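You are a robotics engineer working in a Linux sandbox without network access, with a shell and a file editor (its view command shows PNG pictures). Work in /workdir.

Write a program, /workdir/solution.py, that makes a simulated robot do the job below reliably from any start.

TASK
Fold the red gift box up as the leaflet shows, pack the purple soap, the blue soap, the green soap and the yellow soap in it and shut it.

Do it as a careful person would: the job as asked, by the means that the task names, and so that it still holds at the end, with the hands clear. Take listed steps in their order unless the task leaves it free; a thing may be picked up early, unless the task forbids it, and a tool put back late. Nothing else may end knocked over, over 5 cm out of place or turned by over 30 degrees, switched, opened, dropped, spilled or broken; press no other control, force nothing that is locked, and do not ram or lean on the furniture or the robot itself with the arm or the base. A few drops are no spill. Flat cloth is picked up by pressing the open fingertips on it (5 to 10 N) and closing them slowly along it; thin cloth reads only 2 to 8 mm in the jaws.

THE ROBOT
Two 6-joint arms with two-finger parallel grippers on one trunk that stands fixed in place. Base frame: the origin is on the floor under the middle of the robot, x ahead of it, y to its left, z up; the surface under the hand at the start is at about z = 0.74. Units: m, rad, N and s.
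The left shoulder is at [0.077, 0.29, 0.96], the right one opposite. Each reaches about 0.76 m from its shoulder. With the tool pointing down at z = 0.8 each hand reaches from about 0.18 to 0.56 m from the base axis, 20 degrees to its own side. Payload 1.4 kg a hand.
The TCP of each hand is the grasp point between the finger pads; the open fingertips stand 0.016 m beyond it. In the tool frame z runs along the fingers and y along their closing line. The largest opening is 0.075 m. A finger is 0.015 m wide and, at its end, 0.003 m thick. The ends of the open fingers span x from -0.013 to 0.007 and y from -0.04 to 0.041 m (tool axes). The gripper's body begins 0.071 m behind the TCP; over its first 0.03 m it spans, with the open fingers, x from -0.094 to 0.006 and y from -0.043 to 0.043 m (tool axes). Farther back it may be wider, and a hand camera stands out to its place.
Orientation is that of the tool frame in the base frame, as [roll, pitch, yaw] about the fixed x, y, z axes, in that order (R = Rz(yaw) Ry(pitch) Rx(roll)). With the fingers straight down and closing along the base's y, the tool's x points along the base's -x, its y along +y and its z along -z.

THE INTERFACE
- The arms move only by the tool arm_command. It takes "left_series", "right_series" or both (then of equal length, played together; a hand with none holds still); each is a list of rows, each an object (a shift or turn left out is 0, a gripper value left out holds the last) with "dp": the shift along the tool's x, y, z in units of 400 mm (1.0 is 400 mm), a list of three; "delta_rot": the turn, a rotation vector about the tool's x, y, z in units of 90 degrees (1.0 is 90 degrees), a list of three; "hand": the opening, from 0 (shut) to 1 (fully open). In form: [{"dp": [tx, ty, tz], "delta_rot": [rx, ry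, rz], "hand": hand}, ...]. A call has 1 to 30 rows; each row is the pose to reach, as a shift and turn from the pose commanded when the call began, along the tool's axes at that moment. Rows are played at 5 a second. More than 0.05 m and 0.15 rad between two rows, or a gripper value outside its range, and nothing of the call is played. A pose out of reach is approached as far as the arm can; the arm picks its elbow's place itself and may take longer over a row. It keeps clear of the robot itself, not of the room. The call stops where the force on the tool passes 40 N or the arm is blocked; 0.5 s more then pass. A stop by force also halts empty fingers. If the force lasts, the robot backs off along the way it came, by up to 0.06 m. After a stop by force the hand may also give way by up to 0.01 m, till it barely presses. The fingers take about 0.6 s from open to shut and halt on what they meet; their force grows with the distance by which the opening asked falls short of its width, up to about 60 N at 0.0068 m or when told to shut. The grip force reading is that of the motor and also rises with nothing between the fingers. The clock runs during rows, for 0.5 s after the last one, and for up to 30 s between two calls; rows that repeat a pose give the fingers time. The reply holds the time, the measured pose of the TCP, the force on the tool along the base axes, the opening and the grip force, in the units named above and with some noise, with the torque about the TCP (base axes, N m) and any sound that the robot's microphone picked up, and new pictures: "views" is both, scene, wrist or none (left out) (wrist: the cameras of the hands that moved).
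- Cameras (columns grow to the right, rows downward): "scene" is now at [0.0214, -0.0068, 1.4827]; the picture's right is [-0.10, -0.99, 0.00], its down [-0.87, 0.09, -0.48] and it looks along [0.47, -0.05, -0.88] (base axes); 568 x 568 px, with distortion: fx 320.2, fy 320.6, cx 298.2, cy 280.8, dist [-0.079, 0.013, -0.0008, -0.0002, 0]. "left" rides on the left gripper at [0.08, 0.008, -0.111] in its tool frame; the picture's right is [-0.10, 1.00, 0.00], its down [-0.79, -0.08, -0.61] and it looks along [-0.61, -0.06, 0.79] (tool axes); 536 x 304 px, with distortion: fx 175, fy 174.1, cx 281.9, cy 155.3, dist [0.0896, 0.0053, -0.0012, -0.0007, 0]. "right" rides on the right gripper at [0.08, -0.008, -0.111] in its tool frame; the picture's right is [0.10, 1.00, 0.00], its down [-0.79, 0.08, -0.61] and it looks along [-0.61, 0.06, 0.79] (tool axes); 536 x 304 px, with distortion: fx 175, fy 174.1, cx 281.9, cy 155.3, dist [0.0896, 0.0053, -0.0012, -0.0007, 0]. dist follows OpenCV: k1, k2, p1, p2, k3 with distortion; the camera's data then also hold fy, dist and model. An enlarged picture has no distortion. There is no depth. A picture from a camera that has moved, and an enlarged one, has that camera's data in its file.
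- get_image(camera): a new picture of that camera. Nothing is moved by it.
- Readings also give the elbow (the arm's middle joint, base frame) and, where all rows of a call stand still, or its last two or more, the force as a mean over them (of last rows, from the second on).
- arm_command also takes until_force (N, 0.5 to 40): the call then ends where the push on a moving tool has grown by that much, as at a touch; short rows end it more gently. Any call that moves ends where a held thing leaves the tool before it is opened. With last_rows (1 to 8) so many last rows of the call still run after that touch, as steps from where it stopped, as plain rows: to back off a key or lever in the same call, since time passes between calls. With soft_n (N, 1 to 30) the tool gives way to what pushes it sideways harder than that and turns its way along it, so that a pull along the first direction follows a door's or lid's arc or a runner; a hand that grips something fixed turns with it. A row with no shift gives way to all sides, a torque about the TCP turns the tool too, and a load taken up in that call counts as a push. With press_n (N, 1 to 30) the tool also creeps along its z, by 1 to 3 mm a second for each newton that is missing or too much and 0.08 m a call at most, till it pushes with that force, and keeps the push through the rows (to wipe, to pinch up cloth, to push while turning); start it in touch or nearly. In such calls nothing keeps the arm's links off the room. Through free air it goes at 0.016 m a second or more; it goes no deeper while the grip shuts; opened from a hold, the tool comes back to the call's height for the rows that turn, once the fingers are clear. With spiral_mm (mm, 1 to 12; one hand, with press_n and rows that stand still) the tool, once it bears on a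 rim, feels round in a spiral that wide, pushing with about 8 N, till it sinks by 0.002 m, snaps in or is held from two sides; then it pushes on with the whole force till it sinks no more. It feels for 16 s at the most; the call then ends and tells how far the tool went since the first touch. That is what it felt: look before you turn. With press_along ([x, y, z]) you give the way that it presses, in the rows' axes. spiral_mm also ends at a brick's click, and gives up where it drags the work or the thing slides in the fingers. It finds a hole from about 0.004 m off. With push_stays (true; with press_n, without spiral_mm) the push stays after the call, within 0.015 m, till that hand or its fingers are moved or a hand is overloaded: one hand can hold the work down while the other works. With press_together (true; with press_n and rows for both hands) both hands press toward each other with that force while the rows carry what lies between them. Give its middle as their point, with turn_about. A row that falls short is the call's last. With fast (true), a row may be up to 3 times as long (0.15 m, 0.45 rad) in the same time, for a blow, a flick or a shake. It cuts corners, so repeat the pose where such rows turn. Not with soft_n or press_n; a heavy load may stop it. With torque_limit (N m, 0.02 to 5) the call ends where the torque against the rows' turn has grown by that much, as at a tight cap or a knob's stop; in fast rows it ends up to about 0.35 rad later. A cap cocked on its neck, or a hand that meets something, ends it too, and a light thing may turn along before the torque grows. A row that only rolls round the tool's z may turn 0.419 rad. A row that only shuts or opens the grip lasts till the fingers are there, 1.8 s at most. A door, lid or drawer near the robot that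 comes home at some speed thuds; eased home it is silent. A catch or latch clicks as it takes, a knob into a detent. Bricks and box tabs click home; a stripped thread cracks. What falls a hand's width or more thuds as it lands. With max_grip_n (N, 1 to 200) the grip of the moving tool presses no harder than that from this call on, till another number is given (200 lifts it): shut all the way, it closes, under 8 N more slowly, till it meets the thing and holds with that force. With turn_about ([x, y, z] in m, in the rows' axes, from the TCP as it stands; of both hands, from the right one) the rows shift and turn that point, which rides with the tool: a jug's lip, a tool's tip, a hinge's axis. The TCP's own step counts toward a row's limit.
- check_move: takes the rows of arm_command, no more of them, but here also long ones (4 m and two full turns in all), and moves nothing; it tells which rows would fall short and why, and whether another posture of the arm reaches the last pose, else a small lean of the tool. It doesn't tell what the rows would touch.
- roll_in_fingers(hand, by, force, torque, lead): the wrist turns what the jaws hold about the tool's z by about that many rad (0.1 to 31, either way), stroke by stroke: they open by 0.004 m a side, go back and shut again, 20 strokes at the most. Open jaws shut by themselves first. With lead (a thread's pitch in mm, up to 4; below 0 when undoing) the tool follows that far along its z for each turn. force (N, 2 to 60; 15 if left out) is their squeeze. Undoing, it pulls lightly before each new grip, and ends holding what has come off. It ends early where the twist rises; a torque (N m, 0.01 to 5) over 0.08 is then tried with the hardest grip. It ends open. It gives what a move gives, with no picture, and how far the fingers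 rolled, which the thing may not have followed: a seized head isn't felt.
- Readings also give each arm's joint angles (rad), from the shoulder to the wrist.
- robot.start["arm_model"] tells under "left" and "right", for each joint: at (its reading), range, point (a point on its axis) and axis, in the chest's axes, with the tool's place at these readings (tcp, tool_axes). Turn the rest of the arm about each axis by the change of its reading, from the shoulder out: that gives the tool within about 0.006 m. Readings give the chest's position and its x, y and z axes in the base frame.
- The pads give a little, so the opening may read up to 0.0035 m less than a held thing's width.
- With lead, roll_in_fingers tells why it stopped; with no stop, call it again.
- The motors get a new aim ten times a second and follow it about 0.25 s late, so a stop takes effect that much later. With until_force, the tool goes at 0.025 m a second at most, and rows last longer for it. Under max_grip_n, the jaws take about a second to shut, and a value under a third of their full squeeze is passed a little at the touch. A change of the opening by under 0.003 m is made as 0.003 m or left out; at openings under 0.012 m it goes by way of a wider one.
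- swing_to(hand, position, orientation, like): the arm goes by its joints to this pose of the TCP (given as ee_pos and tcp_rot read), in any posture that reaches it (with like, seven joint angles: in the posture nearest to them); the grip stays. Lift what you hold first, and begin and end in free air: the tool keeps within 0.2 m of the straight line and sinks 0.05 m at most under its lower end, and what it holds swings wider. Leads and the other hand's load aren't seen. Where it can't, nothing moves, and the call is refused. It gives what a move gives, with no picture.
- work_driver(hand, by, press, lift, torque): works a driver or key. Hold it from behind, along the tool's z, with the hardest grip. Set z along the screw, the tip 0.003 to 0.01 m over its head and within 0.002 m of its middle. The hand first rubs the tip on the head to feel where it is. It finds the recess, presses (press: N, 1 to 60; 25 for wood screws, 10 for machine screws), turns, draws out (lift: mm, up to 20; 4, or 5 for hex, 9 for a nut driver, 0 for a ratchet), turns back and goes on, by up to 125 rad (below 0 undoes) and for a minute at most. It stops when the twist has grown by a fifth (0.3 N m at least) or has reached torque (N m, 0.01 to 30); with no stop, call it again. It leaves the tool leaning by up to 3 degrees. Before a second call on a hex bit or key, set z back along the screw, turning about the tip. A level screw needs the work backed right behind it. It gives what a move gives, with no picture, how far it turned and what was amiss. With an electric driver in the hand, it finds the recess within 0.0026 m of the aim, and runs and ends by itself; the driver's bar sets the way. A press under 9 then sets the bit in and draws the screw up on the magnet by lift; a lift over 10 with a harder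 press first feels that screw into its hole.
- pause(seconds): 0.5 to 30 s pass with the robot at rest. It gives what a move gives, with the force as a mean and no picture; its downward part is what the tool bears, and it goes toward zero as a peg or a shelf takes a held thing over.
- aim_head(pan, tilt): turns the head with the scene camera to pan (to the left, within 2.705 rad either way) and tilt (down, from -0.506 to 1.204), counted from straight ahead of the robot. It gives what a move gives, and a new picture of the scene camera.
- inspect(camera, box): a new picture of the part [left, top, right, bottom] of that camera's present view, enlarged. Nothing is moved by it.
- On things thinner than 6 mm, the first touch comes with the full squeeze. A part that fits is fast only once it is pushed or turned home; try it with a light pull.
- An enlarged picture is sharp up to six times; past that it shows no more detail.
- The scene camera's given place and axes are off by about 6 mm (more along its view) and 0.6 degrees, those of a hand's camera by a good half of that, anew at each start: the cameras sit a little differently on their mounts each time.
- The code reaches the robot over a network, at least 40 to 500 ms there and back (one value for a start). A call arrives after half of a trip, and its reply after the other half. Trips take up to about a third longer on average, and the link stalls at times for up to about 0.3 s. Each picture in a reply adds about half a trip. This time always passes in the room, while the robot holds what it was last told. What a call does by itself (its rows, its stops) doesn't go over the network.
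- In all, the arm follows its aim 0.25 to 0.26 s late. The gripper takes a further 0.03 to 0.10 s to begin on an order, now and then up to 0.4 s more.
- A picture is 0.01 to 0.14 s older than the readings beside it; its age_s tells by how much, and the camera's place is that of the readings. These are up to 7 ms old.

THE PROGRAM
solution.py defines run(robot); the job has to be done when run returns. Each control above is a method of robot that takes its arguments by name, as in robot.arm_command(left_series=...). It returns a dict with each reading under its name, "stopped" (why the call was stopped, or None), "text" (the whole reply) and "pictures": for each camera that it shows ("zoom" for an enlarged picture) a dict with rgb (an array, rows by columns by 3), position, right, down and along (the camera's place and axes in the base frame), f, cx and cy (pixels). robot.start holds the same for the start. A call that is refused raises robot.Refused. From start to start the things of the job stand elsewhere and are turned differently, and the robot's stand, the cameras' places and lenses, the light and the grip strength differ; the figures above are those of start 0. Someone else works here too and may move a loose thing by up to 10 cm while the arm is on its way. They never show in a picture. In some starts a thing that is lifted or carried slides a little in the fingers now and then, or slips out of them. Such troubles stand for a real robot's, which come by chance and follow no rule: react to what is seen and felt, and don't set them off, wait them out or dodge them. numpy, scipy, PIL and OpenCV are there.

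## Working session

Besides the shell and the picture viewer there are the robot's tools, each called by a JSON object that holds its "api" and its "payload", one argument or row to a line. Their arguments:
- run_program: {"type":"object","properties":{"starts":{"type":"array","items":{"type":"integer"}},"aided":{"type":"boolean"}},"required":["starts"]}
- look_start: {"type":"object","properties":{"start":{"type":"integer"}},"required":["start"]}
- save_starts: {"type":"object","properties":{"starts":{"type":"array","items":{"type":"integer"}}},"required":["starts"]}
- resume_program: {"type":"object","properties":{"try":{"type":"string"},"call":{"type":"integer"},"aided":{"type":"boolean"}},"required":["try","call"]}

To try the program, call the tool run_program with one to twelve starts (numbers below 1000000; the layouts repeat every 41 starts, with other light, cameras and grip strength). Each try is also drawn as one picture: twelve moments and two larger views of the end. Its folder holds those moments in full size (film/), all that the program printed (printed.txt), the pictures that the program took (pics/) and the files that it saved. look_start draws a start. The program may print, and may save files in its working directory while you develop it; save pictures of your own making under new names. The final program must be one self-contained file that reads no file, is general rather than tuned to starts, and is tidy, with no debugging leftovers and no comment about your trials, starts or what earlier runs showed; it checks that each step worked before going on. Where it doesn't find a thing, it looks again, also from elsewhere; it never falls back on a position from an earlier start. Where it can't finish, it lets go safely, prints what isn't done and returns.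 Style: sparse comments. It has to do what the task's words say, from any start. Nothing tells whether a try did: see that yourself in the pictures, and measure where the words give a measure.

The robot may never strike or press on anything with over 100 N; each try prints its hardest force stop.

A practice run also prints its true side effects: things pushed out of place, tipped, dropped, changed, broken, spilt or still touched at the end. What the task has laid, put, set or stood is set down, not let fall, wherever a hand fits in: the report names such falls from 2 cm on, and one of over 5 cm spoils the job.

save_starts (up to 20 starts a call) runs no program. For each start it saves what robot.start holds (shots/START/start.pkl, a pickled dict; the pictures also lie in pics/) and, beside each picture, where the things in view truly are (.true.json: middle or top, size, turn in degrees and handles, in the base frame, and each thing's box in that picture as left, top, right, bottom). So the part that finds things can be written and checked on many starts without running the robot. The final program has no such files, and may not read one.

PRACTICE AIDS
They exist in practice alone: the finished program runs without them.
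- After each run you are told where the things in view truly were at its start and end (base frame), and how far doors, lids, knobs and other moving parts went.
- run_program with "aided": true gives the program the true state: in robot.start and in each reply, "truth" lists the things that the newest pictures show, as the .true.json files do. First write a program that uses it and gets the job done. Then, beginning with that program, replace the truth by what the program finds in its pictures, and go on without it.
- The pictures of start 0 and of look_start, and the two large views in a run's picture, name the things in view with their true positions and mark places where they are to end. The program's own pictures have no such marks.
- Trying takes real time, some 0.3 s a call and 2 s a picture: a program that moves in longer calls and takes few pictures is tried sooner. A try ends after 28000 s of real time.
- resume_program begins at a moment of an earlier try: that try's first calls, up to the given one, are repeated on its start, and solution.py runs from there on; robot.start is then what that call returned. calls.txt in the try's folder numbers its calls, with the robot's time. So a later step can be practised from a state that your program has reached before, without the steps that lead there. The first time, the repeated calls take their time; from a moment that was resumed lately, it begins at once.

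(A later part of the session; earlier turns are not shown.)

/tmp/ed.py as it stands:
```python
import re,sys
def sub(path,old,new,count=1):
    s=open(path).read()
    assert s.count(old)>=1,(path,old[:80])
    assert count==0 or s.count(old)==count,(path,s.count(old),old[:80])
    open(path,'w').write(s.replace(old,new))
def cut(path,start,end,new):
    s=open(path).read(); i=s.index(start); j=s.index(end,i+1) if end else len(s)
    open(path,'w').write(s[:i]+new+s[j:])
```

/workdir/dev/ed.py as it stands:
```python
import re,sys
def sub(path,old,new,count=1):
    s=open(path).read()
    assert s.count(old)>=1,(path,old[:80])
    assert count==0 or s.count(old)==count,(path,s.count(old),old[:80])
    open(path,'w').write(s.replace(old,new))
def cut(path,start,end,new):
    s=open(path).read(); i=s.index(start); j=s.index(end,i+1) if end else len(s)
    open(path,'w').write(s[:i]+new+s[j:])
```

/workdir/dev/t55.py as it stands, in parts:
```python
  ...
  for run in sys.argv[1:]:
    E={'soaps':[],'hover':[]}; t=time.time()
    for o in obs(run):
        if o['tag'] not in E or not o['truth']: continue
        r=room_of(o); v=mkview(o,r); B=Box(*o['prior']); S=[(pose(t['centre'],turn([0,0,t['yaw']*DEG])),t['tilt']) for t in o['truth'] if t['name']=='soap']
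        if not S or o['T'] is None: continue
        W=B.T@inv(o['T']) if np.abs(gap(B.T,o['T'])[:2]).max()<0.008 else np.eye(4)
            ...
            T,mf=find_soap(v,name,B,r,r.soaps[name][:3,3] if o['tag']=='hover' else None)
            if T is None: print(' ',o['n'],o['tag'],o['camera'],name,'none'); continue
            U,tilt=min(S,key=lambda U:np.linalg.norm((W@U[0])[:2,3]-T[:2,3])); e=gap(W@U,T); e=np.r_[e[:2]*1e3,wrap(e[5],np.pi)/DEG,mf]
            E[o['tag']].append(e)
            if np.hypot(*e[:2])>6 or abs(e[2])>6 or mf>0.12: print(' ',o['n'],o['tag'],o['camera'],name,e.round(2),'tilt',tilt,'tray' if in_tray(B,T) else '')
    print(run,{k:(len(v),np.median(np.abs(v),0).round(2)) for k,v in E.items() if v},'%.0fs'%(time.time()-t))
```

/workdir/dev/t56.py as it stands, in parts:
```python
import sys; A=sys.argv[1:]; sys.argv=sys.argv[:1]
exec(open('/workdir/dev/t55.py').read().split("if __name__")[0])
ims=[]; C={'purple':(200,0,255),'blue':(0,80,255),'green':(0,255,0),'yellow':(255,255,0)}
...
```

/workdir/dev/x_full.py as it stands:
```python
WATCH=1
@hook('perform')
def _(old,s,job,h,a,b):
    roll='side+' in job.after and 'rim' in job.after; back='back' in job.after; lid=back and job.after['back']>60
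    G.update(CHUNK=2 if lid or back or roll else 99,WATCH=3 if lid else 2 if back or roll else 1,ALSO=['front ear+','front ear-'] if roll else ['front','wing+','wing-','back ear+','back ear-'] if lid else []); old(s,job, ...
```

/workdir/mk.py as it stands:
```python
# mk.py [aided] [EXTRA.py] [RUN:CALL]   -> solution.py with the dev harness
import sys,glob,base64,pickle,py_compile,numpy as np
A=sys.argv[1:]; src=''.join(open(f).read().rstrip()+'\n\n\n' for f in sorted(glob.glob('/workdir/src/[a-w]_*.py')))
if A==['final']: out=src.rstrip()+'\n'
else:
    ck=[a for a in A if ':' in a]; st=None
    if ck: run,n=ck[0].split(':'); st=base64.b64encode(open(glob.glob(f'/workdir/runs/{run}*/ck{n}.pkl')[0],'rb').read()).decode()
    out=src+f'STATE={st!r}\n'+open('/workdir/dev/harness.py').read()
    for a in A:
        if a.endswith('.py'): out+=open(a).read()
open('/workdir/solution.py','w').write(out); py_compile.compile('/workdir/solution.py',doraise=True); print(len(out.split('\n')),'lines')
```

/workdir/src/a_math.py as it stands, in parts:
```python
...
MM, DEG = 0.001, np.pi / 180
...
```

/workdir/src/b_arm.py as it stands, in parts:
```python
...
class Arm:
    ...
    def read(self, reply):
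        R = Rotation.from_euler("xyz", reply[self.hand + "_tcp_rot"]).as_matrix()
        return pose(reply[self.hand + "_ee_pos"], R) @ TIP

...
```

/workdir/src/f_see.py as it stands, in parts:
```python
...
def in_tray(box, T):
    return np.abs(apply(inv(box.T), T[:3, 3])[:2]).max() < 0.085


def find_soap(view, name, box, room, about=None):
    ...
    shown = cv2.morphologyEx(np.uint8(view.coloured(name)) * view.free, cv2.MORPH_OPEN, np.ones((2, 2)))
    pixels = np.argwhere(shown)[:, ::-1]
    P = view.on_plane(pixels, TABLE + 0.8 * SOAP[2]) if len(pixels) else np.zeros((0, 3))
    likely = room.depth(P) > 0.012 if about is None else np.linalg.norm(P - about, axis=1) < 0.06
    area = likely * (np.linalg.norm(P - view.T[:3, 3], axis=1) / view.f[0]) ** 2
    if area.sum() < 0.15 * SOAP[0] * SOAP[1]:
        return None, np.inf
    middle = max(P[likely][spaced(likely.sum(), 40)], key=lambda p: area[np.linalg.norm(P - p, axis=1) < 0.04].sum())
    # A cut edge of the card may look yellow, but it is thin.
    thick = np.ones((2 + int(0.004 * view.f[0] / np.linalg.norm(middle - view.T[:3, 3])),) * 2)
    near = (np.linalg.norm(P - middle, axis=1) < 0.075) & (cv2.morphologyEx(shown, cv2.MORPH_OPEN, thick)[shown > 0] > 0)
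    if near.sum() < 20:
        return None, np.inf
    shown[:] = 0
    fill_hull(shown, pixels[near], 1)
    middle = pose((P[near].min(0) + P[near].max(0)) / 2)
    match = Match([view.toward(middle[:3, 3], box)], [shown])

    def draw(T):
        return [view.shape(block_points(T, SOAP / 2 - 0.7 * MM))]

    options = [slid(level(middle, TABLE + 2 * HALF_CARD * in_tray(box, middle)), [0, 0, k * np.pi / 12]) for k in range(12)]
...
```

View /workdir/pics/m.png

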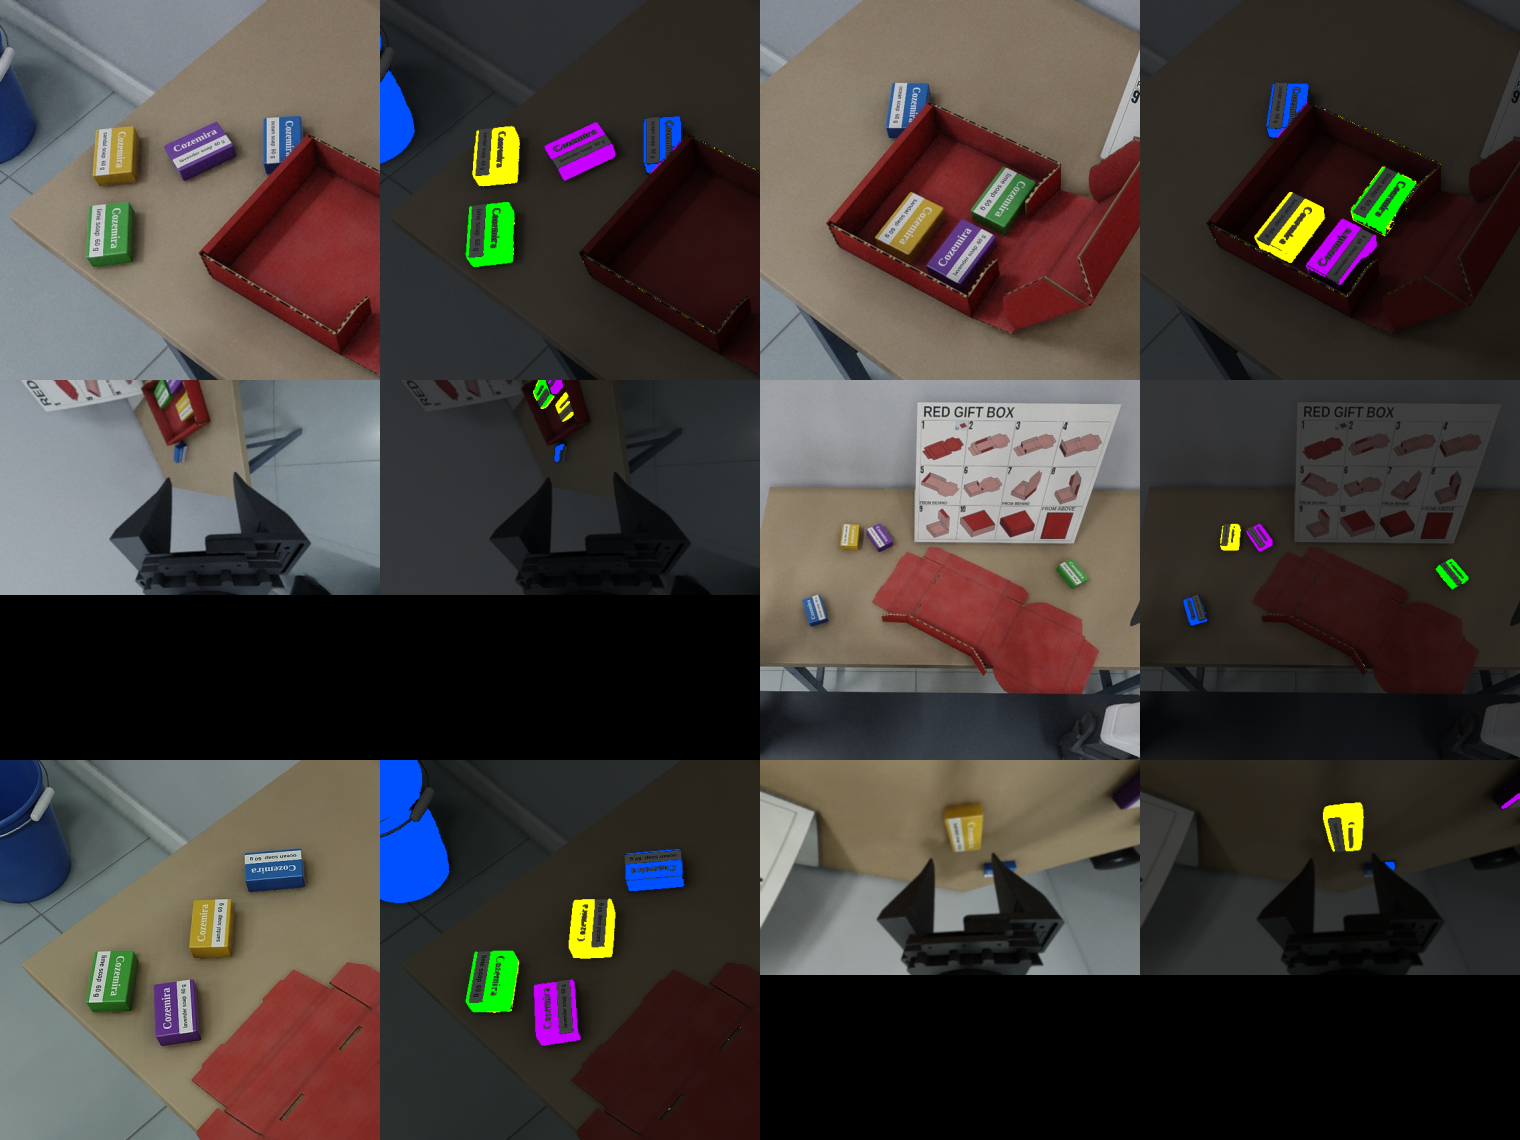

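```bash
cd /workdir; export OMP_NUM_THREADS=1 OPENBLAS_NUM_THREADS=1; cat > /tmp/e.py <<'E'
exec(open('/workdir/dev/ed.py').read())
p='src/f_see.py'
cut(p,'''    # A cut edge of the card may look yellow''','''    shown[:] = 0''','''    # Specks on the card's cut edges may look yellow.
    part = cv2.connectedComponents(shown)[1][shown > 0]
    near = (np.linalg.norm(P - middle, axis=1) < 0.075) & (np.bincount(part, area)[part] > 40 * MM ** 2)
    if not near.any():
        return None, np.inf
''')
p='dev/t55.py'
sub(p,"if T is None: print(' ',o['n'],o['tag'],o['camera'],name,'none'); continue","if T is None: continue")
sub(p,"""            E[o['tag']].append(e)
            if np.hypot(*e[:2])>6 or abs(e[2])>6 or mf>0.12: print(' ',o['n'],o['tag'],o['camera'],name,e.round(2),'tilt',tilt,'tray' if in_tray(B,T) else '')
    print(run,{k:(len(v),np.median(np.abs(v),0).round(2)) for k,v in E.items() if v},'%.0fs'%(time.time()-t))""","""            if not tilt: R.setdefault((o['tag'][0]+o['camera'][0]+('z' if o['pic'].get('dist') is None else ''),name[0],'T' if in_tray(B,T) else ''),[]).append(e)
    for k,v in sorted(R.items()):
        if k[0][1]=='s' and k[0][-1]=='z' or k[0][0]=='h': print(run,*k,len(v),np.median(v,0).round(2),'sd',np.std(v,0).round(1))""")
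sub(p,"t=time.time()\n","t=time.time(); R={}\n")
sub(p,"if not S or o['T'] is None: continue","if not S or o['T'] is None or o['n']>730: continue")
E
python /tmp/e.py; (python dev/t55.py 080_start1 > /tmp/a.txt 2>&1 & python dev/t55.py 075_start21 > /tmp/b.txt 2>&1; wait); cat /tmp/a.txt /tmp/b.txt | cut -c1-120 | head -24
```

```text
080_start1 hl g  1 [-5.13  3.97  0.38  0.  ] sd [0. 0. 0. 0.]
080_start1 hl p  1 [-1.6   2.33  0.82  0.02] sd [0. 0. 0. 0.]
080_start1 hl y  1 [-3.93  6.05  0.72  0.01] sd [0. 0. 0. 0.]
080_start1 ssz b  12 [-0.86 -0.72  0.8   0.01] sd [1.1 1.6 0.6 0. ]
080_start1 ssz g  7 [-2.51 -1.41  0.35  0.  ] sd [0.7 1.5 0.2 0. ]
080_start1 ssz g T 5 [ 1.12 -0.61 -0.39  0.02] sd [0.4 0.4 0.5 0. ]
080_start1 ssz p  6 [-1.95 -1.14  0.13  0.  ] sd [0.9 1.8 0.3 0. ]
080_start1 ssz p T 6 [ 2.72 -1.94 -3.71  0.05] sd [0.3 0.3 1.2 0. ]
080_start1 ssz y  8 [-2.27 -1.67  0.43  0.  ] sd [0.7 1.6 0.2 0. ]
080_start1 ssz y T 4 [-0.67 -0.83  0.12  0.  ] sd [0.2 0.4 0.  0. ]
075_start21 hl b  1 [-13.89  17.9   -0.8    0.15] sd [0. 0. 0. 0.]
075_start21 hl y  1 [-10.4   17.16   1.22   0.01] sd [0. 0. 0. 0.]
075_start21 hr g  1 [-11.47  19.73   1.58   0.01] sd [0. 0. 0. 0.]
075_start21 ssz b  33 [-11.04  11.83   0.51   0.01] sd [5.8 3.3 5.3 0.2]
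075_start21 ssz g  17 [-3.02 12.3   0.88  0.01] sd [1.3 0.4 0.7 0. ]
075_start21 ssz p  17 [-8.83 12.91  1.14  0.03] sd [0.6 0.3 1.2 0. ]
075_start21 ssz y  18 [-11.88  11.7   -0.82   0.09] sd [1.2 1.2 2.8 0. ]
```

```bash
cd /workdir; python mk.py dev/x_full.py && grep -c . solution.py
```

```text
2629 lines
2177
```

{"api": "run_program", "payload": {
  "starts": [34,21,26,16,7,25],
  "aided": true
}}

```text
start 34: the program ran to its end; ended at 1483 s after 823 calls; force stops 1, the hardest at 40 N; side effects: none; picture: runs/082_start34/film.png
truly, at the start (base frame, m): red gift box middle [0.42, -0.153, 0.741], turned 137.0 degrees; soap middle [0.598, 0.009, 0.75], turned 35.0 degrees; red gift box inside top [0.419, -0.155, 0.743], turned 137.0 degrees; soap middle [0.588, 0.118, 0.75], turned 23.0 degrees; soap middle [0.694, -0.038, 0.75], turned -5.0 degrees; soap middle [0.75, 0.084, 0.75], turned -105.0 degrees; red gift box back wall middle [0.344, -0.234, 0.741], turned to -0.0 degrees (shut 90.0, open 0.0); red gift box right back ear middle [0.26, -0.155, 0.741], turned to 0.0 degrees (shut 90.0, open 0.0); red gift box right side middle [0.335, -0.074, 0.741], turned to 0.0 degrees (shut 90.0, open 0.0); red gift box left back ear middle [0.429, -0.313, 0.741], turned to 0.0 degrees (shut 90.0, open 0.0); red gift box lid middle [0.272, -0.311, 0.741], turned to 0.0 degrees (shut 90.0, open 0.0); red gift box left side middle [0.504, -0.232, 0.741], turned to 0.0 degrees (shut 90.0, open 0.0); red gift box right lid wing middle [0.193, -0.242, 0.741], turned to 0.0 degrees (shut 90.0, open 0.0); red gift box front wall middle [0.495, -0.072, 0.741], turned to -0.0 degrees (shut 90.0, open 0.0); red gift box right front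 ear middle [0.412, 0.008, 0.741], turned to -0.0 degrees (shut 90.0, open 0.0); red gift box wall top middle [0.514, -0.052, 0.741], turned to -0.0 degrees (shut 90.0, open 0.0)
truly, at the end (base frame, m): red gift box middle [0.515, 0.018, 0.741], turned 147.0 degrees; soap middle [0.65, 0.223, 0.75], turned -7.0 degrees; red gift box inside top [0.514, 0.016, 0.743], turned 147.0 degrees; soap middle [0.58, 0.152, 0.75], turned -14.0 degrees; soap middle [0.677, 0.109, 0.75], turned -17.0 degrees; soap middle [0.649, -0.062, 0.75], turned 148.0 degrees; red gift box lid flap middle [0.384, -0.181, 0.903], turned to 58.1 degrees (shut 90.0, open 0.0); gift box leaflet middle [0.53, -0.441, 0.875], turned -136.0 degrees; red gift box lid middle [0.414, -0.136, 0.827], turned to 8.9 degrees (shut 90.0, open 0.0); red gift box right lid wing middle [0.347, -0.079, 0.842], turned to 91.7 degrees (shut 90.0, open 0.0); red gift box right front ear middle [0.508, 0.122, 0.766], turned to 89.6 degrees (shut 90.0, open 0.0); red gift box left lid wing middle [0.492, -0.174, 0.842], turned to 91.4 degrees (shut 90.0, open 0.0); red gift box right side middle [0.438, 0.068, 0.766], turned to 88.6 degrees (shut 90.0, open 0.0); red gift box wall top middle [0.561, 0.088, 0.79], turned to 76.3 degrees (shut 90.0, open 0.0); red gift box front wall middle [0.562, 0.09, 0.766], turned to 89.6 degrees (shut 90.0, open 0.0); red gift box inner wall middle [0.558, 0.084, 0.767], turned to 102.6 degrees (shut 90.0, open 0.0)
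truly, parts that move: red gift box back wall turns from 90 (shut) to 0 (open) degrees: -0 at the start, -0.2 to 74.8 on the way, 35.7 at the end; red gift box right back ear turns from 90 (shut) to 0 (open) degrees: 0 at the start, -46.3 to 172 on the way, 91.8 at the end; red gift box right side turns from 90 (shut) to 0 (open) degrees: 0 at the start, 0 to 151.2 on the way, 88.6 at the end; red gift box left back ear turns from 90 (shut) to 0 (open) degrees: 0 at the start, -35.6 to 172 on the way, 98.3 at the end; red gift box lid turns from 90 (shut) to 0 (open) degrees: 0 at the start, -0.2 to 25.2 on the way, 8.9 at the end; red gift box left side turns from 90 (shut) to 0 (open) degrees: 0 at the start, 0 to 149.4 on the way, 88.6 at the end; red gift box right lid wing turns from 90 (shut) to 0 (open) degrees: 0 at the start, 0 to 172 on the way, 91.7 at the end; red gift box front wall turns from 90 (shut) to 0 (open) degrees: -0 at the start, -0.2 to 92.3 on the way, 89.6 at the end
cal10 cal10 pkL(7) pkL(7) pkR(6) draw(40) draw(67) draw(78) pkL(8) pkR(0) side-R=81 tow side+L=88 pkL(9) fe+L=75 tow fe-L=-21 fe-L=76 tow frontL=41,20,3 rollL !307:slip !310:slip !313:slip prs !331:click, click=90,86,98 be-R=-0 be-R=99 tow VIS[rim86/77] be+R=-24 VIS[rim86/77] be+R=-24 VIS[rim86/77] be+R=-20 VIS[rim86/77] be+R=91 VIS[rim86/77] wing+L=0 wing+L=0 wing+L=60 wing+L=92 wing-R=92 flapR=58 lidR !607:stop=0,0 VIS[rim86/76] lidR=9,26 VIS[rim86/76] lidR=10,27 lidR=11,29 lidR=12,30 VIS[rim86/76] lidR=12,32 lidR=11,34 lidR=11,34 VIS[rim86/76] lidR=10,34 VIS[rim86/76] FAILED the lid does not stay folded | n=823 clock=1482 t=1641

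start 21: the program ran to its end; ended at 1095 s after 859 calls; force stops 2, the hardest at 42 N; side effects: none; picture: runs/082_start21/film.png
truly, at the start (base frame, m): red gift box middle [0.402, -0.202, 0.741], turned 148.0 degrees; soap middle [0.601, 0.077, 0.75], turned -148.0 degrees; red gift box inside top [0.401, -0.204, 0.743], turned 148.0 degrees; soap middle [0.386, 0.223, 0.75], turned 21.0 degrees; soap middle [0.34, 0.118, 0.75], turned -117.0 degrees; soap middle [0.442, 0.115, 0.75], turned 160.0 degrees; red gift box right side middle [0.304, -0.14, 0.741], turned to 0.0 degrees (shut 90.0, open 0.0); red gift box right front ear middle [0.365, -0.045, 0.741], turned to -0.0 degrees (shut 90.0, open 0.0); red gift box front wall middle [0.461, -0.109, 0.741], turned to -0.0 degrees (shut 90.0, open 0.0); red gift box wall top middle [0.476, -0.086, 0.741], turned to -0.0 degrees (shut 90.0, open 0.0); red gift box right back ear middle [0.245, -0.233, 0.741], turned to 0.0 degrees (shut 90.0, open 0.0); red gift box back wall middle [0.342, -0.296, 0.741], turned to -0.0 degrees (shut 90.0, open 0.0); red gift box inner wall middle [0.49, -0.063, 0.741], turned to -0.0 degrees (shut 90.0, open 0.0); red gift box left side middle [0.499, -0.264, 0.741], turned to 0.0 degrees (shut 90.0, open 0.0); red gift box left front ear middle [0.56, -0.169, 0.741], turned to -0.0 degrees (shut 90.0, open 0.0); red gift box left back ear middle [0.44, -0.357, 0.741], turned to 0.0 degrees (shut 90.0, open 0.0)
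truly, at the end (base frame, m): red gift box middle [0.398, 0.039, 0.741], turned 177.0 degrees; soap middle [0.66, 0.245, 0.75], turned 176.0 degrees; red gift box inside top [0.398, 0.038, 0.743], turned 177.0 degrees; soap middle [0.299, 0.346, 0.75], turned -10.0 degrees; soap middle [0.601, 0.165, 0.75], turned -38.0 degrees; soap middle [0.639, 0.345, 0.75], turned -149.0 degrees; red gift box lid flap middle [0.382, -0.278, 0.742], turned to 0.4 degrees (shut 90.0, open 0.0); red gift box right front ear middle [0.339, 0.126, 0.766], turned to 89.6 degrees (shut 90.0, open 0.0); red gift box right lid wing middle [0.281, -0.175, 0.742], turned to 0.2 degrees (shut 90.0, open 0.0); red gift box wall top middle [0.402, 0.123, 0.79], turned to 87.2 degrees (shut 90.0, open 0.0); red gift box lid middle [0.387, -0.177, 0.742], turned to -0.3 degrees (shut 90.0, open 0.0); red gift box front wall middle [0.402, 0.126, 0.766], turned to 89.4 degrees (shut 90.0, open 0.0); red gift box inner wall middle [0.402, 0.119, 0.766], turned to 92.0 degrees (shut 90.0, open 0.0); red gift box left lid wing middle [0.492, -0.185, 0.742], turned to 0.5 degrees (shut 90.0, open 0.0); red gift box left front ear middle [0.465, 0.119, 0.766], turned to 89.6 degrees (shut 90.0, open 0.0); red gift box right side middle [0.306, 0.044, 0.766], turned to 89.2 degrees (shut 90.0, open 0.0)
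truly, parts that move: red gift box right side turns from 90 (shut) to 0 (open) degrees: 0 at the start, 0 to 147.2 on the way, 89.2 at the end; red gift box right front ear turns from 90 (shut) to 0 (open) degrees: -0 at the start, -23.6 to 147 on the way, 89.6 at the end; red gift box front wall turns from 90 (shut) to 0 (open) degrees: -0 at the start, -0.1 to 91.5 on the way, 89.4 at the end; red gift box wall top turns from 90 (shut) to 0 (open) degrees: -0 at the start, -0 to 89.2 on the way, 87.2 at the end; red gift box right back ear turns from 90 (shut) to 0 (open) degrees: 0 at the start, -29.5 to 0.2 on the way, -9.9 at the end; red gift box back wall turns from 90 (shut) to 0 (open) degrees: -0 at the start, -1.6 to 4.9 on the way, 0.2 at the end; red gift box inner wall turns from 90 (shut) to 0 (open) degrees: -0 at the start, -0 to 123.7 on the way, 92 at the end; red gift box left side turns from 90 (shut) to 0 (open) degrees: 0 at the start, 0 to 160 on the way, 89.2 at the end
cal7 cal9 pkL(8) pkL(9) pkL(9) pkL(10) dra side+L=84 tow side-R=84 fe+L=75 tow fe-L=76 frontL=37,24,4 VIS[inner4/15 rim24/6] tow VIS[rim21/6 inner3/15] rollL prs !292:reach !293:reach prs !295:reach !296:reach prs !298:reach !299:reach=51,46,61 VIS[fe-95/83 rim46/34 inner61/71] rollL !338:slip prs !352:reach !353:reach prs !355:reach !356:reach prs !358:reach !359:reach=47,46,61 VIS[fe-95/83 rim46/34 inner61/71] rollL !398:slip prs !417:reach prs !419:reach !420:reach prs !427:reach=47,47,62 VIS[fe-96/83 rim47/35 inner62/71] rollL prs !480:reach !481:reach prs !483:reach !484:reach prs !486:reach !487:reach=47,47,62 VIS[fe-94/83 rim47/34 inner62/72] rollL prs !541:reach !542:reach prs !544:reach prs !552:reach=46,48,62 VIS[rim48/35 inner62/72] tow VIS[inner62/72 rim48/35] rollL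 prs !614:reach prs !621:reach prs=47,48,62 VIS[inner62/72 rim48/35] tow VIS[rim48/35] rollL prs !697:reach !698:reach prs !705:stop !706:reach prs=48,47,62 VIS[inner62/72 rim47/35] rollL prs !774:reach prs !776:reach !777:reach prs !779:reach !780:reach=50,48,62 VIS[inner62/72 rim48/35] rollL prs !838:click, click !840:stop=89,85,93 FAILED the inner does not stay folded | n=859 clock=1091 t=1524

start 26: the program ran to its end; ended at 1921 s after 1132 calls; force stops 0; side effects: none; picture: runs/082_start26/film.png
truly, at the start (base frame, m): red gift box middle [0.345, 0.168, 0.741], turned 169.0 degrees; soap middle [0.288, 0.456, 0.75], turned -57.0 degrees; red gift box inside top [0.345, 0.166, 0.743], turned 169.0 degrees; soap middle [0.395, 0.471, 0.75], turned 144.0 degrees; soap middle [0.395, 0.575, 0.75], turned -58.0 degrees; soap middle [0.527, 0.494, 0.75], turned -169.0 degrees; red gift box back wall middle [0.325, 0.059, 0.741], turned to -0.0 degrees (shut 90.0, open 0.0); red gift box lid middle [0.305, -0.045, 0.741], turned to 0.0 degrees (shut 90.0, open 0.0); red gift box right back ear middle [0.211, 0.081, 0.741], turned to 0.0 degrees (shut 90.0, open 0.0); red gift box right lid wing middle [0.201, -0.028, 0.741], turned to 0.0 degrees (shut 90.0, open 0.0); red gift box left lid wing middle [0.408, -0.068, 0.741], turned to 0.0 degrees (shut 90.0, open 0.0); red gift box lid flap middle [0.286, -0.144, 0.741], turned to 0.0 degrees (shut 90.0, open 0.0); red gift box right side middle [0.231, 0.189, 0.741], turned to 0.0 degrees (shut 90.0, open 0.0); red gift box left back ear middle [0.438, 0.038, 0.741], turned to 0.0 degrees (shut 90.0, open 0.0); red gift box left side middle [0.459, 0.146, 0.741], turned to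 0.0 degrees (shut 90.0, open 0.0); red gift box front wall middle [0.366, 0.276, 0.741], turned to -0.0 degrees (shut 90.0, open 0.0)
truly, at the end (base frame, m): red gift box middle [0.41, 0.155, 0.741], turned -176.0 degrees; soap middle [0.367, 0.182, 0.753], turned 4.0 degrees; red gift box inside top [0.41, 0.153, 0.743], turned -176.0 degrees; soap middle [0.372, 0.116, 0.753], turned -177.0 degrees; soap middle [0.451, 0.121, 0.753], turned 6.0 degrees; soap middle [0.445, 0.187, 0.753], turned -177.0 degrees; red gift box wall top middle [0.405, 0.238, 0.79], turned to 74.3 degrees (shut 90.0, open 0.0); red gift box right front ear middle [0.343, 0.234, 0.766], turned to 89.6 degrees (shut 90.0, open 0.0); red gift box front wall middle [0.405, 0.241, 0.766], turned to 89.7 degrees (shut 90.0, open 0.0); red gift box inner wall middle [0.405, 0.234, 0.768], turned to 104.6 degrees (shut 90.0, open 0.0); red gift box right side middle [0.319, 0.149, 0.766], turned to 89.2 degrees (shut 90.0, open 0.0); red gift box lid flap middle [0.415, 0.081, 0.948], turned to 55.4 degrees (shut 90.0, open 0.0); red gift box right lid wing middle [0.33, 0.064, 0.86], turned to 92.9 degrees (shut 90.0, open 0.0); red gift box left side middle [0.502, 0.161, 0.766], turned to 90.0 degrees (shut 90.0, open 0.0); red gift box lid middle [0.417, 0.051, 0.859], turned to 48.0 degrees (shut 90.0, open 0.0); red gift box left lid wing middle [0.502, 0.075, 0.86], turned to 91.8 degrees (shut 90.0, open 0.0)
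truly, parts that move: red gift box back wall turns from 90 (shut) to 0 (open) degrees: -0 at the start, -0.7 to 91.5 on the way, 78.9 at the end; red gift box lid turns from 90 (shut) to 0 (open) degrees: 0 at the start, -0.1 to 88 on the way, 48 at the end; red gift box right back ear turns from 90 (shut) to 0 (open) degrees: 0 at the start, -77.5 to 172 on the way, 88.4 at the end; red gift box right lid wing turns from 90 (shut) to 0 (open) degrees: 0 at the start, -0.1 to 172 on the way, 92.9 at the end; red gift box left lid wing turns from 90 (shut) to 0 (open) degrees: 0 at the start, 0 to 172 on the way, 91.8 at the end; red gift box lid flap turns from 90 (shut) to 0 (open) degrees: 0 at the start, 0 to 130.1 on the way, 55.4 at the end; red gift box right side turns from 90 (shut) to 0 (open) degrees: 0 at the start, 0 to 160.8 on the way, 89.2 at the end; red gift box left back ear turns from 90 (shut) to 0 (open) degrees: 0 at the start, -77 to 172 on the way, 89.7 at the end
cal10 cal8 dra dra side+L=90 side-R=90 fe+L=73 tow fe-L=77 frontL=38,23,4 rollL prs prs prs=54,53,66 tow rollL prs !342:reach !343:the left forea prs !350:click, click !352:reach !353:reach=89,86,94 be+R=-37 be+R=-38 be+R=-31 be+R=-31 be+R=91 be-R=77 be-R=102 tow wing+L=94 wing-R=93 flapR=70 lidR=44,3 backR=30 PKL(4) PKL(2) PKL(2) PKL(2) shutR=50,49,64 shutR=51,49,51 shutR=51,49,51 shutR=51,49,55 shutR=52,48,48 VIS[inner94/103 rim85/76] shutR=52,48,48 VIS[inner94/103 rim86/76] shutR=51,57,23 VIS[inner94/104 flap23/56 rim86/75] shutR=52,59,7 VIS[lid59/48 inner92/104 flap7/57 rim84/75] shutR=53,58,12 VIS[lid58/48 inner92/105 flap12/55 rim84/74] FAILED the shut does not stay folded | n=1132 clock=1920 t=2339

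start 16: the program ran to its end; ended at 1664 s after 1082 calls; force stops 3, the hardest at 40 N; side effects: none; picture: runs/082_start16/film.png
truly, at the start (base frame, m): red gift box middle [0.293, -0.216, 0.741], turned 102.0 degrees; soap middle [0.503, -0.033, 0.75], turned -107.0 degrees; red gift box inside top [0.292, -0.216, 0.743], turned 102.0 degrees; soap middle [0.554, 0.113, 0.75], turned -79.0 degrees; soap middle [0.71, -0.16, 0.75], turned -39.0 degrees; soap middle [0.618, -0.057, 0.75], turned -87.0 degrees; red gift box front wall middle [0.402, -0.193, 0.741], turned to -0.0 degrees (shut 90.0, open 0.0); red gift box wall top middle [0.428, -0.187, 0.741], turned to -0.0 degrees (shut 90.0, open 0.0); red gift box left side middle [0.318, -0.329, 0.741], turned to 0.0 degrees (shut 90.0, open 0.0); red gift box right side middle [0.269, -0.103, 0.741], turned to 0.0 degrees (shut 90.0, open 0.0); red gift box inner wall middle [0.455, -0.181, 0.741], turned to -0.0 degrees (shut 90.0, open 0.0); red gift box left front ear middle [0.428, -0.305, 0.741], turned to -0.0 degrees (shut 90.0, open 0.0); red gift box back wall middle [0.185, -0.24, 0.741], turned to -0.0 degrees (shut 90.0, open 0.0); red gift box right front ear middle [0.379, -0.079, 0.741], turned to -0.0 degrees (shut 90.0, open 0.0); red gift box left back ear middle [0.21, -0.352, 0.741], turned to 0.0 degrees (shut 90.0, open 0.0); gift box leaflet middle [0.467, -0.432, 0.875], turned -135.0 degrees
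truly, at the end (base frame, m): red gift box middle [0.515, -0.05, 0.741], turned 168.0 degrees; soap middle [0.543, -0.095, 0.753], turned -11.0 degrees; red gift box inside top [0.514, -0.051, 0.743], turned 168.0 degrees; soap middle [0.49, -0.014, 0.753], turned 168.0 degrees; soap middle [0.573, 0.221, 0.75], turned 147.0 degrees; soap middle [0.463, 0.094, 0.75], turned 156.0 degrees; gift box leaflet middle [0.467, -0.432, 0.875], turned -135.0 degrees; red gift box lid flap middle [0.474, -0.25, 0.914], turned to 59.5 degrees (shut 90.0, open 0.0); red gift box right lid wing middle [0.398, -0.188, 0.839], turned to 90.1 degrees (shut 90.0, open 0.0); red gift box lid middle [0.48, -0.219, 0.827], turned to 41.7 degrees (shut 90.0, open 0.0); red gift box left lid wing middle [0.568, -0.223, 0.839], turned to 90.2 degrees (shut 90.0, open 0.0); red gift box right back ear middle [0.435, -0.118, 0.765], turned to 90.5 degrees (shut 90.0, open 0.0); red gift box back wall middle [0.493, -0.157, 0.749], turned to 18.1 degrees (shut 90.0, open 0.0); red gift box left back ear middle [0.562, -0.144, 0.766], turned to 89.6 degrees (shut 90.0, open 0.0); red gift box right side middle [0.426, -0.031, 0.766], turned to 91.1 degrees (shut 90.0, open 0.0); red gift box right front ear middle [0.471, 0.045, 0.765], turned to 89.6 degrees (shut 90.0, open 0.0)
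truly, parts that move: red gift box front wall turns from 90 (shut) to 0 (open) degrees: -0 at the start, -0.2 to 90.9 on the way, 89.5 at the end; red gift box wall top turns from 90 (shut) to 0 (open) degrees: -0 at the start, -0 to 82.1 on the way, 80.1 at the end; red gift box left side turns from 90 (shut) to 0 (open) degrees: 0 at the start, 0 to 160.8 on the way, 88.7 at the end; red gift box right side turns from 90 (shut) to 0 (open) degrees: 0 at the start, 0 to 161.3 on the way, 91.1 at the end; red gift box inner wall turns from 90 (shut) to 0 (open) degrees: -0 at the start, -0.2 to 121.9 on the way, 98.9 at the end; red gift box left front ear turns from 90 (shut) to 0 (open) degrees: -0 at the start, -77.6 to 143.1 on the way, 89.6 at the end; red gift box back wall turns from 90 (shut) to 0 (open) degrees: -0 at the start, -1.3 to 52 on the way, 18.1 at the end; red gift box right front ear turns from 90 (shut) to 0 (open) degrees: -0 at the start, -78.8 to 139.6 on the way, 89.6 at the end
cal6 cal10 pkL(342) pkR(307) pkR(13) draw(79) PKR(9) pkL(2) pkL(3) pkL(8) dra side+L !142:stop=6 side+L=86 side-R=85 fe+L=71 tow fe-L=74 tow frontL=37,20,3 VIS[inner3/13] rollL prs prs prs=51,48,62 rollL prs prs prs=51,49,63 rollL !445:stop=54,48,63 rollL prs prs prs=53,48,62 rollL prs prs prs=50,50,64 rollL !604:stop=46,45,60 rollL prs prs prs=45,48,62 rollL prs !722:click, click=90,85,94 be-R=90 tow be+R=73 be+R=92 wing+L=0 wing+L=91 wing-R=90 tow flapR=58 lidR=37,3 backR boxmoved=0 backR=19 PKL(12) PKL(15) draw(82) draw(53) tow draw(23) tow draw(31) tow draw(35) FAILED the soaps are not all in the box | n=1082 clock=1663 t=1972

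start 7: the program ran to its end; ended at 1360 s after 815 calls; force stops 5, the hardest at 47 N; side effects: none; picture: runs/082_start7/film.png
truly, at the start (base frame, m): red gift box middle [0.281, -0.149, 0.741], turned 136.0 degrees; soap middle [0.432, 0.142, 0.75], turned -123.0 degrees; red gift box inside top [0.28, -0.15, 0.743], turned 136.0 degrees; soap middle [0.51, 0.212, 0.75], turned -6.0 degrees; soap middle [0.603, -0.012, 0.75], turned -2.0 degrees; soap middle [0.666, 0.146, 0.75], turned -89.0 degrees; red gift box front wall middle [0.358, -0.07, 0.741], turned to -0.0 degrees (shut 90.0, open 0.0); red gift box left side middle [0.363, -0.23, 0.741], turned to 0.0 degrees (shut 90.0, open 0.0); red gift box wall top middle [0.378, -0.05, 0.741], turned to -0.0 degrees (shut 90.0, open 0.0); red gift box right side middle [0.198, -0.068, 0.741], turned to 0.0 degrees (shut 90.0, open 0.0); red gift box left front ear middle [0.442, -0.15, 0.741], turned to -0.0 degrees (shut 90.0, open 0.0); gift box leaflet middle [0.44, -0.32, 0.875], turned -136.0 degrees; red gift box inner wall middle [0.397, -0.031, 0.741], turned to 0.0 degrees (shut 90.0, open 0.0); red gift box back wall middle [0.203, -0.228, 0.741], turned to -0.0 degrees (shut 90.0, open 0.0); red gift box right front ear middle [0.277, 0.012, 0.741], turned to -0.0 degrees (shut 90.0, open 0.0); red gift box left back ear middle [0.286, -0.308, 0.741], turned to 0.0 degrees (shut 90.0, open 0.0)
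truly, at the end (base frame, m): red gift box middle [0.527, 0.128, 0.741], turned 136.0 degrees; soap middle [0.622, 0.272, 0.75], turned -27.0 degrees; red gift box inside top [0.526, 0.127, 0.743], turned 136.0 degrees; soap middle [0.534, 0.328, 0.75], turned -20.0 degrees; soap middle [0.61, -0.045, 0.75], turned -57.0 degrees; soap middle [0.667, 0.035, 0.75], turned -23.0 degrees; gift box leaflet middle [0.44, -0.32, 0.875], turned -136.0 degrees; red gift box right side middle [0.461, 0.192, 0.766], turned to 88.7 degrees (shut 90.0, open 0.0); red gift box right lid wing middle [0.341, 0.061, 0.837], turned to 90.3 degrees (shut 90.0, open 0.0); red gift box right back ear middle [0.422, 0.114, 0.766], turned to 89.6 degrees (shut 90.0, open 0.0); red gift box wall top middle [0.585, 0.188, 0.79], turned to 80.1 degrees (shut 90.0, open 0.0); red gift box inner wall middle [0.583, 0.185, 0.767], turned to 98.9 degrees (shut 90.0, open 0.0); red gift box front wall middle [0.588, 0.19, 0.766], turned to 89.5 degrees (shut 90.0, open 0.0); red gift box lid flap middle [0.357, -0.047, 0.895], turned to 59.8 degrees (shut 90.0, open 0.0); red gift box back wall middle [0.452, 0.051, 0.754], turned to 30.6 degrees (shut 90.0, open 0.0); red gift box lid middle [0.396, -0.007, 0.821], turned to 11.9 degrees (shut 90.0, open 0.0)
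truly, parts that move: red gift box front wall turns from 90 (shut) to 0 (open) degrees: -0 at the start, -0.2 to 91.3 on the way, 89.5 at the end; red gift box left side turns from 90 (shut) to 0 (open) degrees: 0 at the start, 0 to 159.8 on the way, 88.7 at the end; red gift box wall top turns from 90 (shut) to 0 (open) degrees: -0 at the start, -0 to 97.3 on the way, 80.1 at the end; red gift box right side turns from 90 (shut) to 0 (open) degrees: 0 at the start, 0 to 154 on the way, 88.7 at the end; red gift box left front ear turns from 90 (shut) to 0 (open) degrees: -0 at the start, -72.5 to 139.2 on the way, 89.6 at the end; red gift box inner wall turns from 90 (shut) to 0 (open) degrees: 0 at the start, 0 to 110.1 on the way, 98.9 at the end; red gift box back wall turns from 90 (shut) to 0 (open) degrees: -0 at the start, -0.2 to 73.8 on the way, 30.6 at the end; red gift box right front ear turns from 90 (shut) to 0 (open) degrees: -0 at the start, -48.2 to 147.4 on the way, 89.6 at the end
cal5 cal7 pkL(5) pkL(10) draw(82) pkL(3) pkL(4) pkL(9) dra dra side+L !148:stop=10 side+L=88 side-R=84 fe+L=75 tow fe-L=71 tow frontL !268:slip=39,15,2 tow rollL !312:slip !324:click, click prs=91,82,91 be+L=89 be-R=64 be-R=90 tow wing+L=0 wing+L=0 wing+L=1 wing+L=1 wing+L=1 wing+L=0 wing+L=91 wing-R=91 flapR=60 lidR !636:stop=0,1 lidR !651:stop=0,0 lidR !664:stop=1,0 lidR !677:stop=0,0 lidR=16,20 lidR=12,25 lidR=12,27 lidR=13,28 lidR=12,31 FAILED the lid does not stay folded | n=815 clock=1359 t=1579

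start 25: the program ran to its end; ended at 380 s after 184 calls; force stops 0; side effects: none; picture: runs/082_start25/film.png
truly, at the start (base frame, m): red gift box middle [0.347, -0.042, 0.741], turned 146.0 degrees; soap middle [0.474, 0.14, 0.75], turned -123.0 degrees; red gift box inside top [0.346, -0.043, 0.743], turned 146.0 degrees; soap middle [0.534, 0.237, 0.75], turned 35.0 degrees; soap middle [0.627, -0.034, 0.75], turned 8.0 degrees; soap middle [0.656, 0.233, 0.75], turned 44.0 degrees; red gift box back wall middle [0.285, -0.134, 0.741], turned to -0.0 degrees (shut 90.0, open 0.0); red gift box right side middle [0.251, 0.023, 0.741], turned to 0.0 degrees (shut 90.0, open 0.0); red gift box left side middle [0.443, -0.107, 0.741], turned to 0.0 degrees (shut 90.0, open 0.0); red gift box right back ear middle [0.19, -0.069, 0.741], turned to 0.0 degrees (shut 90.0, open 0.0); red gift box left back ear middle [0.381, -0.198, 0.741], turned to 0.0 degrees (shut 90.0, open 0.0); red gift box front wall middle [0.409, 0.05, 0.741], turned to -0.0 degrees (shut 90.0, open 0.0); red gift box lid middle [0.226, -0.221, 0.741], turned to 0.0 degrees (shut 90.0, open 0.0); red gift box wall top middle [0.425, 0.072, 0.741], turned to -0.0 degrees (shut 90.0, open 0.0); red gift box right front ear middle [0.314, 0.116, 0.741], turned to -0.0 degrees (shut 90.0, open 0.0); red gift box left front ear middle [0.506, -0.014, 0.741], turned to -0.0 degrees (shut 90.0, open 0.0)
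truly, at the end (base frame, m): red gift box middle [0.36, 0.0, 0.741], turned 147.0 degrees; soap middle [0.603, 0.173, 0.75], turned 143.0 degrees; red gift box inside top [0.359, -0.001, 0.743], turned 147.0 degrees; soap middle [0.534, 0.237, 0.75], turned 35.0 degrees; soap middle [0.547, 0.324, 0.75], turned 2.0 degrees; soap middle [0.612, 0.394, 0.75], turned -16.0 degrees; red gift box lid flap middle [0.185, -0.265, 0.742], turned to 0.0 degrees (shut 90.0, open 0.0); gift box leaflet middle [0.446, -0.32, 0.875], turned -134.0 degrees; red gift box left lid wing middle [0.327, -0.241, 0.742], turned to 0.0 degrees (shut 90.0, open 0.0); red gift box lid middle [0.241, -0.18, 0.742], turned to -0.1 degrees (shut 90.0, open 0.0); red gift box right lid wing middle [0.151, -0.125, 0.742], turned to 0.0 degrees (shut 90.0, open 0.0); red gift box left back ear middle [0.393, -0.147, 0.765], turned to -37.7 degrees (shut 90.0, open 0.0); red gift box back wall middle [0.299, -0.092, 0.742], turned to 0.1 degrees (shut 90.0, open 0.0); red gift box right back ear middle [0.21, -0.026, 0.763], turned to -39.2 degrees (shut 90.0, open 0.0); red gift box left side middle [0.437, -0.05, 0.766], turned to 88.3 degrees (shut 90.0, open 0.0)
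truly, parts that move: red gift box back wall turns from 90 (shut) to 0 (open) degrees: -0 at the start, -0 to 0.3 on the way, 0.1 at the end; red gift box right side turns from 90 (shut) to 0 (open) degrees: 0 at the start, 0 to 161 on the way, 83.9 at the end; red gift box left side turns from 90 (shut) to 0 (open) degrees: 0 at the start, 0 to 160.5 on the way, 88.3 at the end; red gift box right back ear turns from 90 (shut) to 0 (open) degrees: 0 at the start, -78.4 to 0.3 on the way, -39.2 at the end; red gift box left back ear turns from 90 (shut) to 0 (open) degrees: 0 at the start, -76.5 to 0.3 on the way, -37.7 at the end; red gift box front wall turns from 90 (shut) to 0 (open) degrees: -0 at the start, -0 to 0.1 on the way, 0 at the end; red gift box lid turns from 90 (shut) to 0 (open) degrees: 0 at the start, -0.2 to 0 on the way, -0.1 at the end; red gift box wall top turns from 90 (shut) to 0 (open) degrees: -0 at the start, -0 to -0 on the way, -0 at the end
cal9 cal10 pkL(10) pkL(5) pkL(4) dra side+L=89 side-R=89 fe+L=78 FAILED there is no way to fold the front ear- | n=184 clock=377 t=522
```

```bash
cd /workdir
cat dev/lg.sh; sed -n '1,72p;121,146p' src/h_strokes.py
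```

```text
#!/bin/bash
# dev/lg.sh RUN FROM TO : condensed log between call numbers
awk -v a=$2 -v b=$3 '{n=0; if ($1 ~ /^[0-9]+$/) n=$1; else if ($1=="CK"||$1=="box"||$1=="!") n=$2; if (n>0) cur=n} cur>=a && cur<=b' /workdir/runs/$1*/log.txt | grep -v "^## VIS" | sed 's/ x\[0 0 0\]//; s/ L\[0 0 0\]//; s/ t=[0-9]* clock=[0-9]*//; s/^ *//; s/  */ /g; s/ t-\?[01]\b//g; s/ d \[ \?-\?[01]\. -\?[01]\.\]//; s/(the readings.*//; s/front [0-9/]* rim [0-9/]* inner [0-9/]* side+ [0-9/]* fe+ [89][0-9/]* //' | cut -c1-${4:-190}
# Strokes are laid out for a box at HOME, each for many ways of holding the hand at once.
LEVEL, EVERY_WAY = EX + EY, EX + EY + UP


class Path:
    def __init__(self, liking, line=0):
        self.liking, self.line = liking, line + 0 * liking
        self.poses, self.loads, self.openings, self.boxes = [], [], [], []
        self.marks, self.steered, self.grips = {}, {}, {}

    def add(self, T, opening, box, force=(0, 0, 0), at=None, mark=None, times=1, steer=None, grip=None):
        """A pose, with the force that the hand is to exert there at the given point.
        Along the axes given by steer, the force is then adjusted till the hand is there."""
        tip = T[:, :3, 3]
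        force = force + 0 * tip
        if grip:
            self.grips[len(self.poses)] = grip
        self.poses += [T] * times
        self.loads += [np.c_[force, np.cross((tip if at is None else at) - tip, force)]] * times
        self.openings += [opening] * times
        self.boxes += [box] * times
        if mark:
            self.marks[len(self.poses)] = mark
        if steer is not None:
            self.steered[len(self.poses)] = steer

    def row_of(self, wanted):
        return next((row for row, mark in self.marks.items() if mark == wanted), None)

    def stack(self):
        self.poses, self.loads = np.stack(self.poses, 1), np.stack(self.loads, 1)
        self.openings = np.array(self.openings)
        return self

    def finish(self, moving, most, rng, allowed=True):
        """Drops the ways in which the hand would run into the table or the box."""
        self.stack()
        self.spare = np.where(allowed, 99.0, -1.0) + 0 * self.liking
        for i in spaced(len(self.boxes), 12):
            left = self.spare > 0
            P = hand_spheres(self.poses[left, i], self.openings[i])
            spare = off_things(P, [TOP] + self.boxes[i].blocks(moving), True) / MM
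            self.spare[left] = np.minimum(self.spare[left], spare * 3)
        keep = rng.permutation(np.flatnonzero(self.spare > 0))[:most]
        for name in ("poses", "loads", "spare", "liking", "line"):
            setattr(self, name, getattr(self, name)[keep])
        self.keys = key_steps(self.poses[:20], self.loads[:20]) if len(keep) else []
        return self


def spaced(n, most):
    return np.unique(np.linspace(0, n - 1, most).round().astype(int))


def key_steps(poses, loads):
    """The few steps that differ most from each other."""
    look = np.concatenate([poses[..., :3, 3], poses[..., :3, 2] * 0.2, poses[..., :3, 0] * 0.1, loads[..., :3] * 0.003], -1)
    unlike = np.linalg.norm(look[:, :, None] - look[:, None], axis=-1).mean(0)
    keys = list(np.unravel_index(np.argmax(unlike), unlike.shape))
    while len(keys) < 6 and unlike[keys].min(0).max() > 0.025:
        keys.append(np.argmax(unlike[keys].min(0)))
    return keys


class Job:
    """What one hand does to some panels while the other holds the box, and how they should stand after it."""

    def __init__(self, work, helper, moving, after):
        self.work, self.helper, self.moving, self.after = work, helper, moving, after
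        self.keys = np.unique([*work.keys, *helper.keys, work.row_of("latch") or 0]).astype(int)
        self.corners = np.concatenate([work.boxes[i].corners() for i in spaced(len(work.boxes), 8)])

def pin(work, low, high, press, rng, across=EX):
    """Shut fingertips that hold the card on the table against the other hand's push.
    At a latch, they go to the top of the front wall in between."""
    latch, count = work.row_of("latch"), len(work.boxes)
    R = leaning(rng, 8000 if latch else 1600, 55)
    spot = np.c_[rng.uniform(low, high, (len(R), 2)) * MM, np.full(len(R), TABLE + 2 * HALF_CARD)]
    T = resting(spot, R)
    path = Path(-lean_of(R) / 20, spot @ across)
    felt = work.row_of("table") or min(work.steered)
    for i, (box, push) in enumerate(zip(work.boxes, work.loads[..., :3].sum(0) / max(1, len(work.loads)) * LEVEL)):
        if i == latch:
            end = -np.sign(R[:, :1, 2]) * rng.uniform(0.05, 0.082, (len(R), 1))
            path.add(resting(box.point(0, -82, 51.5) + end * EX, R), 0, box, -22 * UP)
            continue
        first, last = (0, count) if not latch else (0, latch) if i < latch else (latch + 1, count)
        early = min(i - first, 1.7 * (last - 1 - i))
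        height, force = np.interp(early, [0, 1, 2, 3], [0.04, 0.012, 0.003, 0]), np.interp(early, [2, 3, 5], [0, 5, press])
        force = min(force, np.interp(i, [felt - 1, felt + 2], [6, press]))
        path.add(shifted(T, height * UP), 0, box, -force * UP - push * max(0, 1 - 6 / (np.linalg.norm(push) + 1e-6)))
    if not latch:
        return path.finish((), 450, rng)
    crosswise, slope = np.abs(R[:, 1, 0]), -R[:, 2, 0] * np.sign(R[:, 1, 0])
    path.liking += 6 * (crosswise - 1) - 8 * np.abs(slope)
    return path.finish((), 900, rng, (crosswise > 0.45) & (-0.2 < slope) & (slope < 0.4))
```

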